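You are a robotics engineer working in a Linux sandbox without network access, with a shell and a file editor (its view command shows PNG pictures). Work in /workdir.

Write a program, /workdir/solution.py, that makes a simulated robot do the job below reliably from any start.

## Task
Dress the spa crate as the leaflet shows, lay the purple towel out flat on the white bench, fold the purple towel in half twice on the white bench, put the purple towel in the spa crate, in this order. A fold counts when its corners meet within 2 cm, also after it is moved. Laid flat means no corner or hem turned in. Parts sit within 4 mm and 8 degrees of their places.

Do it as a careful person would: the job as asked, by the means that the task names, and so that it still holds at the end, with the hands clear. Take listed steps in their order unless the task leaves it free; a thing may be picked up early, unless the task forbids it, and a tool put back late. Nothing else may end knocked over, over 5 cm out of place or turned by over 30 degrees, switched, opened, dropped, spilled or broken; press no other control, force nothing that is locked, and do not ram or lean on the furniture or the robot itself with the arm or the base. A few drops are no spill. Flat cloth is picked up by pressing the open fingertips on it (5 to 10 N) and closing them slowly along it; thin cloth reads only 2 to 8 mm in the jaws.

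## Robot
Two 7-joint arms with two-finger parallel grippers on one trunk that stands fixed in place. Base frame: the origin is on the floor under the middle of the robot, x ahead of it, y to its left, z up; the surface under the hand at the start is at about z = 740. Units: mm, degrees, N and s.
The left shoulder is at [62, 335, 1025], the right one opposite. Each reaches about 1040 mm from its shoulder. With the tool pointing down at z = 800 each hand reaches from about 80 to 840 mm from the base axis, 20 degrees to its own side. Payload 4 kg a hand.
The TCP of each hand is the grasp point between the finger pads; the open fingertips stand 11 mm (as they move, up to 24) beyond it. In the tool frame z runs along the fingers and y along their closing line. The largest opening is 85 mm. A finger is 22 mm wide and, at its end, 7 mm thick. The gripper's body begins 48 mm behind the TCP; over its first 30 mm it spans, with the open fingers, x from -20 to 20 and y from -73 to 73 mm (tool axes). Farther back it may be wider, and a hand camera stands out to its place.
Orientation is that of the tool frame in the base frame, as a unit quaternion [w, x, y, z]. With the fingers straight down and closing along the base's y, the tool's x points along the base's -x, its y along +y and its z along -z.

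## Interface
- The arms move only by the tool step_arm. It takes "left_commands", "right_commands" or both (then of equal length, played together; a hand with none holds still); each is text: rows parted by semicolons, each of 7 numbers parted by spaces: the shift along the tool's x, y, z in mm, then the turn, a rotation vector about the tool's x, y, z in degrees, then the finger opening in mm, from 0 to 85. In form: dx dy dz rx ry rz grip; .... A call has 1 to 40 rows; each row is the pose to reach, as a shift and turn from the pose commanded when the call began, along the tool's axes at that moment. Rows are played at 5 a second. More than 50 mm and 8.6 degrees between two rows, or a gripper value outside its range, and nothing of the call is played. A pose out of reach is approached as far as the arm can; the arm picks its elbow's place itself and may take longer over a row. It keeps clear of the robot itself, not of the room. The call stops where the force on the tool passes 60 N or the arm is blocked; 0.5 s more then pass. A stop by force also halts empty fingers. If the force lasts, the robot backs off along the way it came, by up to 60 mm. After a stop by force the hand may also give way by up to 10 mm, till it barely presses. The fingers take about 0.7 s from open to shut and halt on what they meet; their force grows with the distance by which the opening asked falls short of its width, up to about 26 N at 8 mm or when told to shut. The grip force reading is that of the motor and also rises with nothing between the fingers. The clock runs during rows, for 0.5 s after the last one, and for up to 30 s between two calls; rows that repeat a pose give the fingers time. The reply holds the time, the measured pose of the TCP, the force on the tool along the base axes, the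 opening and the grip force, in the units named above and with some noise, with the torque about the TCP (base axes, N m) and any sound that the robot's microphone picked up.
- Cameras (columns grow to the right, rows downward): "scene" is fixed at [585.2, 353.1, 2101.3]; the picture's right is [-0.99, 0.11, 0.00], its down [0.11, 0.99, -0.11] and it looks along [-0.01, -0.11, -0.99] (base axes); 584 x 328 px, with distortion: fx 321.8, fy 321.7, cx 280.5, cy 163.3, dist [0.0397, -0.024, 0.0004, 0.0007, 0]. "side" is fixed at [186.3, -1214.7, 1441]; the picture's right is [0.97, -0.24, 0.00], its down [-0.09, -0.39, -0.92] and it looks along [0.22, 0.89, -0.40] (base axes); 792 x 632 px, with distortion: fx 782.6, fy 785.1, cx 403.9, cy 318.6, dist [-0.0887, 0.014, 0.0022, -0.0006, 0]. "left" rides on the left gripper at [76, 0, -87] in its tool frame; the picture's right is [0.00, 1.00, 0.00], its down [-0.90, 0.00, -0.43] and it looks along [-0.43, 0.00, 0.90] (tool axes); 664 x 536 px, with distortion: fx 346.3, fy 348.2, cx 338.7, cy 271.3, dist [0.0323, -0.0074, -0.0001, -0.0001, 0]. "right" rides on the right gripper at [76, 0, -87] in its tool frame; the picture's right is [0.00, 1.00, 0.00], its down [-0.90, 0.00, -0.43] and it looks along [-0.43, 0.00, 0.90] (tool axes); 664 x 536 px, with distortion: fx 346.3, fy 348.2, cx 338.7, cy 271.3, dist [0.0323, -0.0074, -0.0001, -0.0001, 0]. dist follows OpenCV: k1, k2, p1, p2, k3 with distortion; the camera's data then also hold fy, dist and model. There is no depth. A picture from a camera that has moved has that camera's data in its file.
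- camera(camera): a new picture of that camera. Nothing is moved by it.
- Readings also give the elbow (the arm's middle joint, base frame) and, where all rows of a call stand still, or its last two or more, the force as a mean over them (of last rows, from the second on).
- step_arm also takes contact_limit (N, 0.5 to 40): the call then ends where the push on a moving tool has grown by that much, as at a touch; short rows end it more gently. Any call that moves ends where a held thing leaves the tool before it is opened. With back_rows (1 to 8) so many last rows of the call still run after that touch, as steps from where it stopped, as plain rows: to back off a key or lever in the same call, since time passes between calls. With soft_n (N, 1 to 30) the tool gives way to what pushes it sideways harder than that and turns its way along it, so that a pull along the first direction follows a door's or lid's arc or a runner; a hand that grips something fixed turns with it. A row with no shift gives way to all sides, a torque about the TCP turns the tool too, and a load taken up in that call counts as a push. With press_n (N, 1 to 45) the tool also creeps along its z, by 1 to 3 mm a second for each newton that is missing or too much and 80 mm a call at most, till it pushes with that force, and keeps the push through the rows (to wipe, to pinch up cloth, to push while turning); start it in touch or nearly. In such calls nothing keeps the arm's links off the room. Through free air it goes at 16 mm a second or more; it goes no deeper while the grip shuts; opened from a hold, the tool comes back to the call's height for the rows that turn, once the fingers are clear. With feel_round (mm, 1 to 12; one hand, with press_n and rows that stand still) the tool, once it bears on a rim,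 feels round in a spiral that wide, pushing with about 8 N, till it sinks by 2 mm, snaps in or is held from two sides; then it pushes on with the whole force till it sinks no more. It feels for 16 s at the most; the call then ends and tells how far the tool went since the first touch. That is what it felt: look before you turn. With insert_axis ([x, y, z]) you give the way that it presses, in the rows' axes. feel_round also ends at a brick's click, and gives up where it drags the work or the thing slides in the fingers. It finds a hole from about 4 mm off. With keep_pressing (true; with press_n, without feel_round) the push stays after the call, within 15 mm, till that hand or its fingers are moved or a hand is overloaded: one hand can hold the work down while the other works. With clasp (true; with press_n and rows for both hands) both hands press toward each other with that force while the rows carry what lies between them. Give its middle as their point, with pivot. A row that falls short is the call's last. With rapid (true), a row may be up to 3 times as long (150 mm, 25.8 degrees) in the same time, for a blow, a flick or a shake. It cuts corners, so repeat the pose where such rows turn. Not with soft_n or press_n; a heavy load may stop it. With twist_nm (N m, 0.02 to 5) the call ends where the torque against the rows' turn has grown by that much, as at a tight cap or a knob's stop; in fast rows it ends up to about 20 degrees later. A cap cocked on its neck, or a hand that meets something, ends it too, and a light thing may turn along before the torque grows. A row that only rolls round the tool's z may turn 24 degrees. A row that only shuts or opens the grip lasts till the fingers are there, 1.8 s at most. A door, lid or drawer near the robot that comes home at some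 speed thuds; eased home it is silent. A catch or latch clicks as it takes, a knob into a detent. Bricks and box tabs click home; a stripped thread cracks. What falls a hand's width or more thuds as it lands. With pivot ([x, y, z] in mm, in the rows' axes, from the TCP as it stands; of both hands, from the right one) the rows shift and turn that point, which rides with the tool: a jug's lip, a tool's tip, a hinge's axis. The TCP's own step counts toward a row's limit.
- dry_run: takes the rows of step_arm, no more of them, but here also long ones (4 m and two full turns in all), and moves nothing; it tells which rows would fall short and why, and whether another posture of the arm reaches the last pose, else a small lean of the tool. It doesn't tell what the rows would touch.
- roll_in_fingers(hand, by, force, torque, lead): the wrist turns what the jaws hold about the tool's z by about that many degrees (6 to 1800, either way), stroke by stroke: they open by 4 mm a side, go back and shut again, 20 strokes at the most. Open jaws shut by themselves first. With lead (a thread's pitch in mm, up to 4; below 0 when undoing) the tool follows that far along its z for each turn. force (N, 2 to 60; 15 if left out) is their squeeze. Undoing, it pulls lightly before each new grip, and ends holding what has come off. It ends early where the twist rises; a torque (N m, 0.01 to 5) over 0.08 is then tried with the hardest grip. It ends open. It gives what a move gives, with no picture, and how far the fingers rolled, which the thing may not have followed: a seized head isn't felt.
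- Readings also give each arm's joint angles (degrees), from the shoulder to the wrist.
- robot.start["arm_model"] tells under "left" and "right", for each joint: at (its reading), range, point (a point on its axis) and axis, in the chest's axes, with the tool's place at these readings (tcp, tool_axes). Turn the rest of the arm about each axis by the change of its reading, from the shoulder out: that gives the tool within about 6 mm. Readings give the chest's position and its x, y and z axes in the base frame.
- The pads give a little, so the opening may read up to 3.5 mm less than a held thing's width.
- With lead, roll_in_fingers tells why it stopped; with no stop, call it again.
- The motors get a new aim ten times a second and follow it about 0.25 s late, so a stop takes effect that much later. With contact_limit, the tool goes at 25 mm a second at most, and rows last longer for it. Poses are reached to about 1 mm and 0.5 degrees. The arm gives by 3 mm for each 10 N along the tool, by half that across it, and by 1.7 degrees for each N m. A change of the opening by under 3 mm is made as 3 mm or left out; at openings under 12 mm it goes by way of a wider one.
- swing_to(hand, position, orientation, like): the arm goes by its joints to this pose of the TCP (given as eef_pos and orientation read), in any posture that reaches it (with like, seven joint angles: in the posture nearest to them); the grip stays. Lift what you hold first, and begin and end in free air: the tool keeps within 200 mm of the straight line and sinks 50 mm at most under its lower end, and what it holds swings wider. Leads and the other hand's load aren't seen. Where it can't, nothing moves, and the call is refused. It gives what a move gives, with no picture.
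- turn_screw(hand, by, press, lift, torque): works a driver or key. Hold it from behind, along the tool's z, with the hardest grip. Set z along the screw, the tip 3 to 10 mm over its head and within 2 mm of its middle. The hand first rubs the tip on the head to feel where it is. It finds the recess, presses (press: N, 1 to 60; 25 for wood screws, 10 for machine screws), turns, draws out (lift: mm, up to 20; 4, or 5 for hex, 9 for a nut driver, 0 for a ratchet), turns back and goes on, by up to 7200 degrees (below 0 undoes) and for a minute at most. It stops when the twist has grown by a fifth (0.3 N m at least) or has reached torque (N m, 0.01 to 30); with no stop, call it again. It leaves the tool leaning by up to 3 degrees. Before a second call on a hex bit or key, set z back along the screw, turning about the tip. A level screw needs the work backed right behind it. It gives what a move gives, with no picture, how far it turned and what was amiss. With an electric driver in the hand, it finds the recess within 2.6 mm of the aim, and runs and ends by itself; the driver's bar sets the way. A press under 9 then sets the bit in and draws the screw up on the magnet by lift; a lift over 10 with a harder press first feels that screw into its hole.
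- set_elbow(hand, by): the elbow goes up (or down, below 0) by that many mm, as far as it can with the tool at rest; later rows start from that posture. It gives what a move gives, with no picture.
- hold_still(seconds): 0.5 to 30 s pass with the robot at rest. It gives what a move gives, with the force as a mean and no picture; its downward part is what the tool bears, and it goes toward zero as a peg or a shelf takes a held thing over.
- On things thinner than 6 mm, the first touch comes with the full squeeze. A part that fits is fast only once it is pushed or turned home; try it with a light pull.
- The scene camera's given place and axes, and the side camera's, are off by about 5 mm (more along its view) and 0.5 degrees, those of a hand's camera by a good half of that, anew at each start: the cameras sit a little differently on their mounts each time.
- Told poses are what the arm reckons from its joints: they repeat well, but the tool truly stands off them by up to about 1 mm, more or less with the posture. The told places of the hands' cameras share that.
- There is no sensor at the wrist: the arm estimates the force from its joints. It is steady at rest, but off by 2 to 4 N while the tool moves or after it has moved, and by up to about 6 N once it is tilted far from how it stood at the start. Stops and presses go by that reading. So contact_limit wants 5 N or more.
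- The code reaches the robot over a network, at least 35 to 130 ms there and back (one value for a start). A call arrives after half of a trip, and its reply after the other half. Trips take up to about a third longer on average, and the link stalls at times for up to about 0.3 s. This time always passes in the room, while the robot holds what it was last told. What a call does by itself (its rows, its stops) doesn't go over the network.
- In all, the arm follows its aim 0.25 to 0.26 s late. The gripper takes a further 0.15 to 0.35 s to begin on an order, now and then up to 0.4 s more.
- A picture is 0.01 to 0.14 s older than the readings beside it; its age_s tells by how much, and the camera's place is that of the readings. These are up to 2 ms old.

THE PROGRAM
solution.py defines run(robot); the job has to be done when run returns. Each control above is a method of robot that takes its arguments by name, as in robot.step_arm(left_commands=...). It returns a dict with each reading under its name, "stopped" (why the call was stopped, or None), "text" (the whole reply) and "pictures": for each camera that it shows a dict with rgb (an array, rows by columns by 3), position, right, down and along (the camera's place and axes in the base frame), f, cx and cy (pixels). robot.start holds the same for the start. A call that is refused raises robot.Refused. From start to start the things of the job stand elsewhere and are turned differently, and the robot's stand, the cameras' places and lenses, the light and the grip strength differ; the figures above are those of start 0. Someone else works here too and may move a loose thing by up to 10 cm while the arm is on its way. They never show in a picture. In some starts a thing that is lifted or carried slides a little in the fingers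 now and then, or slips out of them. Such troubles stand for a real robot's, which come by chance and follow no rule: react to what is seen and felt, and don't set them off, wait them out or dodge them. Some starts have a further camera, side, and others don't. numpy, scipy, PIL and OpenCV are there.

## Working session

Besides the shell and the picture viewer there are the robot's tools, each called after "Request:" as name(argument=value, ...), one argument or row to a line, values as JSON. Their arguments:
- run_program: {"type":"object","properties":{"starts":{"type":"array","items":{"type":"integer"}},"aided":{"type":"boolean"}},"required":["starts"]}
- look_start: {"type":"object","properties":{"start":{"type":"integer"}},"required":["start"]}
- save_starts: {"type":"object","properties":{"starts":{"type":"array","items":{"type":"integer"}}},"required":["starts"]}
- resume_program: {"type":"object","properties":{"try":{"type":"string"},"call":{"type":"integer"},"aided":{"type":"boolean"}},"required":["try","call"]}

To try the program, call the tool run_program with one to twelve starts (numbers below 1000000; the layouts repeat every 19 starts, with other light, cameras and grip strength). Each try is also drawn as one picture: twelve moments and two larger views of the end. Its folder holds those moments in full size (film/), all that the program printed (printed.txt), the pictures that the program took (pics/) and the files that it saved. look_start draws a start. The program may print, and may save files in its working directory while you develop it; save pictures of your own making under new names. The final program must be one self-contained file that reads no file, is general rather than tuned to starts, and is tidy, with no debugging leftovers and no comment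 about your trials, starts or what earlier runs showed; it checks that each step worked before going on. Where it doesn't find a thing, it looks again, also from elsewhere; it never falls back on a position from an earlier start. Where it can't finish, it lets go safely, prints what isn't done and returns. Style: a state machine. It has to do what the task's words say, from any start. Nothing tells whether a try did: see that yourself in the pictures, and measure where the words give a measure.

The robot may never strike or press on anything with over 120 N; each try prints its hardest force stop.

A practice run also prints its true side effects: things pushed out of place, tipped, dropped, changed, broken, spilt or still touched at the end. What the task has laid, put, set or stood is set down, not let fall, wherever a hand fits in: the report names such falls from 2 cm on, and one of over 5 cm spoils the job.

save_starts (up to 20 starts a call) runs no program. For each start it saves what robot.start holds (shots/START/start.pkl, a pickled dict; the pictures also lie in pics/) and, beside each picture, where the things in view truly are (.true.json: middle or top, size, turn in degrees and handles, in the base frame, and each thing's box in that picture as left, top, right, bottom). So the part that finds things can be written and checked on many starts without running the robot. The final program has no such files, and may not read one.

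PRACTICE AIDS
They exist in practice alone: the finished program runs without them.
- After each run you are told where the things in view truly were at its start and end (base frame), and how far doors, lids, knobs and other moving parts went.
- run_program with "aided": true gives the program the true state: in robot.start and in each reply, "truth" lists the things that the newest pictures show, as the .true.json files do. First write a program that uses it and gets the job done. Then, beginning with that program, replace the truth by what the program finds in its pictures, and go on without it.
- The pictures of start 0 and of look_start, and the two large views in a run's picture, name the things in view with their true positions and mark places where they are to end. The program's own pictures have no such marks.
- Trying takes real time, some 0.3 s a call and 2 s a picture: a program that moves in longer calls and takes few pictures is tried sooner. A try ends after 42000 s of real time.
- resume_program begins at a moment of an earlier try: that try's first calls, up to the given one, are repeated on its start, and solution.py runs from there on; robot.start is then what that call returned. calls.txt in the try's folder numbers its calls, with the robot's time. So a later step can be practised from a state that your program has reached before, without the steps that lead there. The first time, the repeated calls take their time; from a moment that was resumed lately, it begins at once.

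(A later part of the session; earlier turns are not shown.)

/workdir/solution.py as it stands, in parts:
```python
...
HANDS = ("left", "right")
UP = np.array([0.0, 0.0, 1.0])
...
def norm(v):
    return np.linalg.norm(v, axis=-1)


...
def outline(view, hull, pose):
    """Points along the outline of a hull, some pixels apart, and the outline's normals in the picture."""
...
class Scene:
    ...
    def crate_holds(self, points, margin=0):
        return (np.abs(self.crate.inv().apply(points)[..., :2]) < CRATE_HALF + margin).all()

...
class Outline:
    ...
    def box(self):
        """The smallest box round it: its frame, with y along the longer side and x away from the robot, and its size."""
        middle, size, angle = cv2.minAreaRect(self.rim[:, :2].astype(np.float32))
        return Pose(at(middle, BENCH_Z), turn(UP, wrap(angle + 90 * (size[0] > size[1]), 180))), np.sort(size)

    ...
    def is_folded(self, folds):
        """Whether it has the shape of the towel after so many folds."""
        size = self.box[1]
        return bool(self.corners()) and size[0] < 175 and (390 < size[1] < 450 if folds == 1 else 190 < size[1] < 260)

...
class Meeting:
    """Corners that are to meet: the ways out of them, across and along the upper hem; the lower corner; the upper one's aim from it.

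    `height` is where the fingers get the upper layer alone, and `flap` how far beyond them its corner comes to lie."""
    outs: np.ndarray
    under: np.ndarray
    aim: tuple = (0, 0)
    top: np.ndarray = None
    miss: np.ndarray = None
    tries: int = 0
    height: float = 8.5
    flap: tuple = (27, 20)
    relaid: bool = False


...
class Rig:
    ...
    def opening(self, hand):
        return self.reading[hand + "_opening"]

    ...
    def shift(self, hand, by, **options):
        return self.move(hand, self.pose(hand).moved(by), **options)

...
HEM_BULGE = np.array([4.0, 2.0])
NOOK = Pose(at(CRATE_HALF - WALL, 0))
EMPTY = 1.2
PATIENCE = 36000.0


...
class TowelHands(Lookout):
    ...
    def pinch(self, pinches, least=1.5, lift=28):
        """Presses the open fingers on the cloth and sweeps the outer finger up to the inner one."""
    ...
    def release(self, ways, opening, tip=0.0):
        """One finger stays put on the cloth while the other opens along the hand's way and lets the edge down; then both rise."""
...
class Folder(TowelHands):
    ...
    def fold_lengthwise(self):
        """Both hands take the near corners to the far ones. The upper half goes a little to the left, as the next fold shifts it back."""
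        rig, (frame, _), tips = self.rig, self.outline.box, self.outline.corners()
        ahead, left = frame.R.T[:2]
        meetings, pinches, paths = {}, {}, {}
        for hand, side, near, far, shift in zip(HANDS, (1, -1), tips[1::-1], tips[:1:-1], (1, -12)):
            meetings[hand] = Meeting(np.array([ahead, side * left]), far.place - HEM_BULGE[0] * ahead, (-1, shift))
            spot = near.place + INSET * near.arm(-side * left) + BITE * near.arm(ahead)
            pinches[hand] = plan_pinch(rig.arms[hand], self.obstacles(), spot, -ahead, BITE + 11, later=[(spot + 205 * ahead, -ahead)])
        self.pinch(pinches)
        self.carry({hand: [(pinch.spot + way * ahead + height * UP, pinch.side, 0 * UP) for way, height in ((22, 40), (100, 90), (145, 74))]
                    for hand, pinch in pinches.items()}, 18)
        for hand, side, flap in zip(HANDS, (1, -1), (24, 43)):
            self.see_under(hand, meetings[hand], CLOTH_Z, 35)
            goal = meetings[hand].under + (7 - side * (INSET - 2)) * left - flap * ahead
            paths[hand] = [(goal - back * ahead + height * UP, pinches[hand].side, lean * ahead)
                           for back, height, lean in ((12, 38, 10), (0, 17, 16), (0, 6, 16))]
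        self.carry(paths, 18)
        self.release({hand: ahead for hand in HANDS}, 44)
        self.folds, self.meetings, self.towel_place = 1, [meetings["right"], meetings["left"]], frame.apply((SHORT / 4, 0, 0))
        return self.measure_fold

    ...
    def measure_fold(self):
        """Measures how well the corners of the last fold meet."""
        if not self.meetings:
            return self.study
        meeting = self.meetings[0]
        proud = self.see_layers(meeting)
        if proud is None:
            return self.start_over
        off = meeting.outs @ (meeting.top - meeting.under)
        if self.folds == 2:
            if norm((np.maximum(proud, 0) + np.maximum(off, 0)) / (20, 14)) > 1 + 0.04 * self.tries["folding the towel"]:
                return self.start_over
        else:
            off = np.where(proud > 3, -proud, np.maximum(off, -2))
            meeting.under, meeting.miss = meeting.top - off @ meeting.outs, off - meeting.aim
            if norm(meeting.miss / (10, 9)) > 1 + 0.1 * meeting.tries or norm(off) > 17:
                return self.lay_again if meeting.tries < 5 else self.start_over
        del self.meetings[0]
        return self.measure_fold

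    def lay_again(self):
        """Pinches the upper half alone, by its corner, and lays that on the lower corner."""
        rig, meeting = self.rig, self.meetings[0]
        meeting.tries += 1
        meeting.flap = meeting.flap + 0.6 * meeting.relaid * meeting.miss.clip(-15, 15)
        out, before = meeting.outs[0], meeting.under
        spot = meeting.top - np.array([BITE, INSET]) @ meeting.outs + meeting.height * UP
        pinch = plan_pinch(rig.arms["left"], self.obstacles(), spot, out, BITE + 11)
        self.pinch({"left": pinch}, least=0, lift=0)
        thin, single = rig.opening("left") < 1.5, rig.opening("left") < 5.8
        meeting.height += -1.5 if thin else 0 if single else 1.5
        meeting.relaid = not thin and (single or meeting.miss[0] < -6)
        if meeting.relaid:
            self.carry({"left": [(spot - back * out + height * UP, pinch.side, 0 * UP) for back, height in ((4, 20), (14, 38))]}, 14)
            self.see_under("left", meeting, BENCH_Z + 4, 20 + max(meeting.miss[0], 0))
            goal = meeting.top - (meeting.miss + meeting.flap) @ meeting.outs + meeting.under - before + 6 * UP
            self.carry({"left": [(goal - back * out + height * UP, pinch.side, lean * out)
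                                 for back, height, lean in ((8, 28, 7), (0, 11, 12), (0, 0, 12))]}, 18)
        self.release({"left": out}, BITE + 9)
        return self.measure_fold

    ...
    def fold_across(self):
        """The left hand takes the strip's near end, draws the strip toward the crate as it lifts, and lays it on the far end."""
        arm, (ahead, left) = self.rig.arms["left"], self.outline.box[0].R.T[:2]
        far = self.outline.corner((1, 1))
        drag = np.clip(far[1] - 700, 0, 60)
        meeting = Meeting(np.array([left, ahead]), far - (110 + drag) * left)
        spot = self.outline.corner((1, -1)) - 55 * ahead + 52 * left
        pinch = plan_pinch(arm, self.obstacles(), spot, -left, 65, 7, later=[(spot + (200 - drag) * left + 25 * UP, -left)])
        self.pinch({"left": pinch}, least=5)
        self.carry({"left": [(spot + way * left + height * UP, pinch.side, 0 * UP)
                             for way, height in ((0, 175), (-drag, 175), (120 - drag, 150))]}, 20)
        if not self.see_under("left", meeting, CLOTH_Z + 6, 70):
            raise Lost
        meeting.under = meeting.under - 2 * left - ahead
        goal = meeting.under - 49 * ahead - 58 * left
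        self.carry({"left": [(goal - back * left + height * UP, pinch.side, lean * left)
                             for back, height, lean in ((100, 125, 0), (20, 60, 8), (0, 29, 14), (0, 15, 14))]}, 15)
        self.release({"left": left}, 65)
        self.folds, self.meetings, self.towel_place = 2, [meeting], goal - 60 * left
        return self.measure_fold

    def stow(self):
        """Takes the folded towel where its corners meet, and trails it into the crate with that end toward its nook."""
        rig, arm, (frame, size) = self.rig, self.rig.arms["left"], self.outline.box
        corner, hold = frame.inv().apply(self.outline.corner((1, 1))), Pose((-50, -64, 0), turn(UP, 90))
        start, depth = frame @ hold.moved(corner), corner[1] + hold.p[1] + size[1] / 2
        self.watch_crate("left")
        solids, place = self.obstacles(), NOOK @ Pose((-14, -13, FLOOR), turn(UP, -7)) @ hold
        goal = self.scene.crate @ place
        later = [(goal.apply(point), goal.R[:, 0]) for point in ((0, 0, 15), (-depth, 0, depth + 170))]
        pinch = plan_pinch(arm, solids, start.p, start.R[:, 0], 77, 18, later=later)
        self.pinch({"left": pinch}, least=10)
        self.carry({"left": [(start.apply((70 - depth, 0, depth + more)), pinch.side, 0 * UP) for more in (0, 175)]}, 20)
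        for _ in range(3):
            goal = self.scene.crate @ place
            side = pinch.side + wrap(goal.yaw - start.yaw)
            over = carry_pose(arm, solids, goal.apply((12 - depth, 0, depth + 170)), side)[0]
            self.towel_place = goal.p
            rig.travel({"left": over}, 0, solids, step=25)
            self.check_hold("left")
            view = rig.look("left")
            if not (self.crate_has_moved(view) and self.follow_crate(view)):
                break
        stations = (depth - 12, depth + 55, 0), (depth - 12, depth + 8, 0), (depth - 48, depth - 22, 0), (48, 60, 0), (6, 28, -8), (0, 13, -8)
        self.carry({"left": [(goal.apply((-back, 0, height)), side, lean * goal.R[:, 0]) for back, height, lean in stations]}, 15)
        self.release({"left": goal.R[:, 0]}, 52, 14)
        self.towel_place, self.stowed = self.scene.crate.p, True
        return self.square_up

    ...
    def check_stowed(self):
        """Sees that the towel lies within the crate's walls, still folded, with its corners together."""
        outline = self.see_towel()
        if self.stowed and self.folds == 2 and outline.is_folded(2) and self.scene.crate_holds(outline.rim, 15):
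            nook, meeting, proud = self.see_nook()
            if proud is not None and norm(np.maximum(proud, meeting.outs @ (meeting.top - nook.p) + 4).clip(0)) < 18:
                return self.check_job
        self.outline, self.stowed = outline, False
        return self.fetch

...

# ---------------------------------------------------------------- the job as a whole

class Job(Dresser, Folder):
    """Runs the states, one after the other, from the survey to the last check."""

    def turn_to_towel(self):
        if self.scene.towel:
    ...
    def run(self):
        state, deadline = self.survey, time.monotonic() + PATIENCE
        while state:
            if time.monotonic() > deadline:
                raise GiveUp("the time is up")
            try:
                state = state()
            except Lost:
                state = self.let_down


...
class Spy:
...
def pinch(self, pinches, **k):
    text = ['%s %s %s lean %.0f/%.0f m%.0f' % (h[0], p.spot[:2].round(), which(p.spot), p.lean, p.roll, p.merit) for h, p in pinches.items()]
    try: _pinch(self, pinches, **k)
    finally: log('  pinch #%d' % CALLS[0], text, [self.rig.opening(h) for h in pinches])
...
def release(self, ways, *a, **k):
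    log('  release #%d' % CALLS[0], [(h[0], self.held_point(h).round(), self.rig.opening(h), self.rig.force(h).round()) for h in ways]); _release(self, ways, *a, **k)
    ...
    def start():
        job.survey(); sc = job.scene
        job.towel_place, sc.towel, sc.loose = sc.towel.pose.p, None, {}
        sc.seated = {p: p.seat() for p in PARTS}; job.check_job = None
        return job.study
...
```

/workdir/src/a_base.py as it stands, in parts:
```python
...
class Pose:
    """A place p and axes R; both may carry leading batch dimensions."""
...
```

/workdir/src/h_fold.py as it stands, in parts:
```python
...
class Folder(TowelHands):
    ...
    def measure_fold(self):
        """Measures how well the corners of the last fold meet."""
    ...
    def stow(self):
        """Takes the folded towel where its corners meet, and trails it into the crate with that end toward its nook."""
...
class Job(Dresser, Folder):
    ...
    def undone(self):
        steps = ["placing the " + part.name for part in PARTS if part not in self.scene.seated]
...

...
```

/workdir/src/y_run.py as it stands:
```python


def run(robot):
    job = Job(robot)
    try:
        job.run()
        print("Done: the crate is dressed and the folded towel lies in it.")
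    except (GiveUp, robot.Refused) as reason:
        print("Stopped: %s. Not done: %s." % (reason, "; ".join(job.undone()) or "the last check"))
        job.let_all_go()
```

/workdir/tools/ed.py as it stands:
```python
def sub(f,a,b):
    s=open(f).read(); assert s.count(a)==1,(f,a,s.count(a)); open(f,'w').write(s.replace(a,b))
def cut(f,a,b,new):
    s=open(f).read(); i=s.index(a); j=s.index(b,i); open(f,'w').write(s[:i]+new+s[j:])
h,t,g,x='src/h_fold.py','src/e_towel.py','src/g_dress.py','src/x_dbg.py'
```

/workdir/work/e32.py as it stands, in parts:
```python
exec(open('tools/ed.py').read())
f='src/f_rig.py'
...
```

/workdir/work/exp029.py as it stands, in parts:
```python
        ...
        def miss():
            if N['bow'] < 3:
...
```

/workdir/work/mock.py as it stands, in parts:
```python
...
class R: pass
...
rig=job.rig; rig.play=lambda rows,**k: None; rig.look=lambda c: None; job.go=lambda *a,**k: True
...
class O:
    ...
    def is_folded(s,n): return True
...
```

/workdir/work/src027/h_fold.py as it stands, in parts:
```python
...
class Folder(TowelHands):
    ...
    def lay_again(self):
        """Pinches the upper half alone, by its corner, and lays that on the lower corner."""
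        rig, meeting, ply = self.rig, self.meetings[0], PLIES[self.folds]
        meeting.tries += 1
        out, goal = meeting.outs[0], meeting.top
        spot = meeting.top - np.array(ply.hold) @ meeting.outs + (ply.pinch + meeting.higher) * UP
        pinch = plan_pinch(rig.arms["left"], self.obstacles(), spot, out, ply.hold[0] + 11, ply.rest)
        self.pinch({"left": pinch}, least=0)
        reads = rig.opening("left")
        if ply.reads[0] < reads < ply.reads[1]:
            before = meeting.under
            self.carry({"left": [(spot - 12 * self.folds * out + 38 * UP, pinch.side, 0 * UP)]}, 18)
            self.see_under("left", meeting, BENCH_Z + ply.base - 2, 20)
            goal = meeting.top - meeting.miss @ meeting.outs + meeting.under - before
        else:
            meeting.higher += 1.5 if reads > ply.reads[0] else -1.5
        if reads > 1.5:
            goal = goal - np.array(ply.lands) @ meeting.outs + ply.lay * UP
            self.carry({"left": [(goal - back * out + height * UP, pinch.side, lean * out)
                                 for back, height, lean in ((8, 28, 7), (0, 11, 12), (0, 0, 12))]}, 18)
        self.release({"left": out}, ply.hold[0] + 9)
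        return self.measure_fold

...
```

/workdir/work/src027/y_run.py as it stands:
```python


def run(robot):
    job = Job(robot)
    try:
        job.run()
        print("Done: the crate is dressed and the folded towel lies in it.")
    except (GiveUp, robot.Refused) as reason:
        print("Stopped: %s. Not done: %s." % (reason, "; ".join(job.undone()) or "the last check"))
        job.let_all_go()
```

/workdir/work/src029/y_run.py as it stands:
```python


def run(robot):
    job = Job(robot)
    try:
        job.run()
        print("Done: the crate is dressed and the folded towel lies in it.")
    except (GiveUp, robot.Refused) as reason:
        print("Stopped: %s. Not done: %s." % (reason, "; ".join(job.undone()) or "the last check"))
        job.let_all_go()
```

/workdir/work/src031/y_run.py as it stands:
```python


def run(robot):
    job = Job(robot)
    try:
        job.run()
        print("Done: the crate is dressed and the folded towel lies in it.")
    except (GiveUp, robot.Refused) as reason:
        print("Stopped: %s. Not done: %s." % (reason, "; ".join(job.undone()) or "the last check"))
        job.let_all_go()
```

```bash
cd /workdir; cp -r src work/src032; cat > work/e33.py <<'E'
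exec(open('tools/ed.py').read())
sub(t,'''    `height` is where the fingers get the upper layer alone, and `flap` how far beyond them its corner comes to lie."""
''','''    `leeway` is the miss that will do, `height` where the fingers get the upper layer alone,
    and `flap` how far beyond them its corner comes to lie."""
''')
sub(t,'''    aim: tuple = (0, 0)
''','''    aim: tuple = (0, 0)
    leeway: tuple = (10, 9)
''')
sub(t,'flap: tuple = (27, 20)','flap: tuple = (30, 20)')
sub(t,'else 190 < size[1] < 260)','else 180 < size[1] < 260)')
sub(h,'''        """Both hands take the near corners to the far ones. The upper half goes a little to the left, as the next fold shifts it back."""
''','''        """Both hands take the near corners to the far ones.

        The upper half goes a little to the left, as the next fold shifts it back, and leaves the lowest corner just in sight."""
''')
sub(h,'''        for hand, side, near, far, shift in zip(HANDS, (1, -1), tips[1::-1], tips[:1:-1], (1, -12)):
            meetings[hand] = Meeting(np.array([ahead, side * left]), far.place - HEM_BULGE[0] * ahead, (-1, shift))
''','''        for hand, side, near, far in zip(HANDS, (1, -1), tips[1::-1], tips[:1:-1]):
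            meetings[hand] = Meeting(np.array([ahead, side * left]), far.place - HEM_BULGE[0] * ahead, *FOLD_AIMS[hand])
''')
sub(h,'''EMPTY = 1.2
PATIENCE = 36000.0
''','''FOLD_AIMS = {"left": ((-6, 0), (6.5, 10)), "right": ((-1, -11), (10, 9))}
EMPTY = 1.2
''')
sub(h,'''# ---------------------------------------------------------------- the job as a whole

''','''# ---------------------------------------------------------------- the job as a whole

PATIENCE_SECONDS = 6200.0


''')
sub(h,'time.monotonic() + PATIENCE\n','time.monotonic() + PATIENCE_SECONDS\n')
sub(h,'zip(HANDS, (1, -1), (24, 43))','zip(HANDS, (1, -1), (32, 43))')
sub(h,'''            if norm((np.maximum(proud, 0) + np.maximum(off, 0)) / (20, 14)) > 1 + 0.04 * self.tries["folding the towel"]:
''','''            if norm((proud.clip(0) + off.clip(0) * (1, 1.5)) / (19, 17)) > 1 + 0.03 * self.tries["folding the towel"]:
''')
sub(h,'off = np.where(proud > 3, -proud, np.maximum(off, -2))','off = np.where(proud > 3, -proud, np.maximum(off, -proud))')
sub(h,'if norm(meeting.miss / (10, 9)) > 1 + 0.1 * meeting.tries or norm(off) > 17:','if norm(meeting.miss / meeting.leeway) > 1 + 0.1 * meeting.tries or norm(off) > 17:')
sub(h,'meeting.relaid = not thin and (single or meeting.miss[0] < -6)','meeting.relaid = not thin and (single or meeting.miss[0] + meeting.aim[0] < -7)')
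sub(h,'goal = meeting.under - 49 * ahead - 58 * left','goal = meeting.under - 53 * ahead - 58 * left')
sub(h,'''        self.pinch({"left": pinch}, least=10)
''','''        self.pinch({"left": pinch}, least=0)
        if rig.opening("left") < 11.7 - 0.4 * self.tries["taking all layers"]:
            self.tries["taking all layers"] += 1
            rig.shift("left", -24 * UP, step=12)
            self.release({"left": start.R[:, 0]}, 52, 14)
            return self.start_over
''')
sub(h,'''        if self.stowed and self.folds == 2 and outline.is_folded(2) and self.scene.crate_holds(outline.rim, 15):
''','''        neat = outline.is_folded(2) and outline.box[1][0] < 161 + 4 * self.tries["putting the towel in the crate"]
        if self.stowed and self.folds == 2 and neat and self.scene.crate_holds(outline.rim, 15):
''')
sub(h,'.clip(0)) < 18:','.clip(0)) < 16:')
E
python work/e33.py && ./build.sh src/y_run.py && python tools/names.py | grep -v unused; python work/mock.py; grep -n -i -E "TUNE|truth|open\(|debug|print\(" solution.py; head -3 solution.py; wc -l solution.py
```

```text
<class 'numpy.ndarray'>
check_stowed
2298:        print("Done: the crate is dressed and the folded towel lies in it.")
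2300:        print("Stopped: %s. Not done: %s." % (reason, "; ".join(job.undone()) or "the last check"))
import time
from collections import Counter
from dataclasses import dataclass, replace
2301 solution.py
Traceback (most recent call last):
  File "/workdir/work/mock.py", line 16, in <module>
    print(job.check_stowed().__name__)
          ~~~~~~~~~~~~~~~~^^
  File "<string>", line 2229, in check_stowed
AttributeError: 'O' object has no attribute 'box'
```

```bash
cd /workdir; sed -i 's/^    rim=np.array(\[\[520,110,740.\]\]); *$/    rim=np.array([[520,110,740.]]); box=(None,(150,200))/' work/mock.py; cat >> work/mock.py <<'E'
job.folds=1; m=Meeting(np.eye(3)[:2],np.array([600,400,740.]),*FOLD_AIMS['left']); job.meetings=[m]; print(job.measure_fold().__name__, m.miss)
class P:
    box=(Pose((560,480,740)),np.array([147.,218])); 
    def corner(s,w): return np.array([633,589,740.])
job.outline=P(); rig.reading['left_opening']=9.5; print(job.stow().__name__, job.undone())
E
python work/mock.py
```

```text
<class 'numpy.ndarray'>
check_stowed
check_job
lay_again [-11.  -6.]
[30. 20.] 10.0 True
[23.4 16.4] 11.5 True
measure_fold
lay_again [-6. -5.]
start_over ['the second fold']
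```

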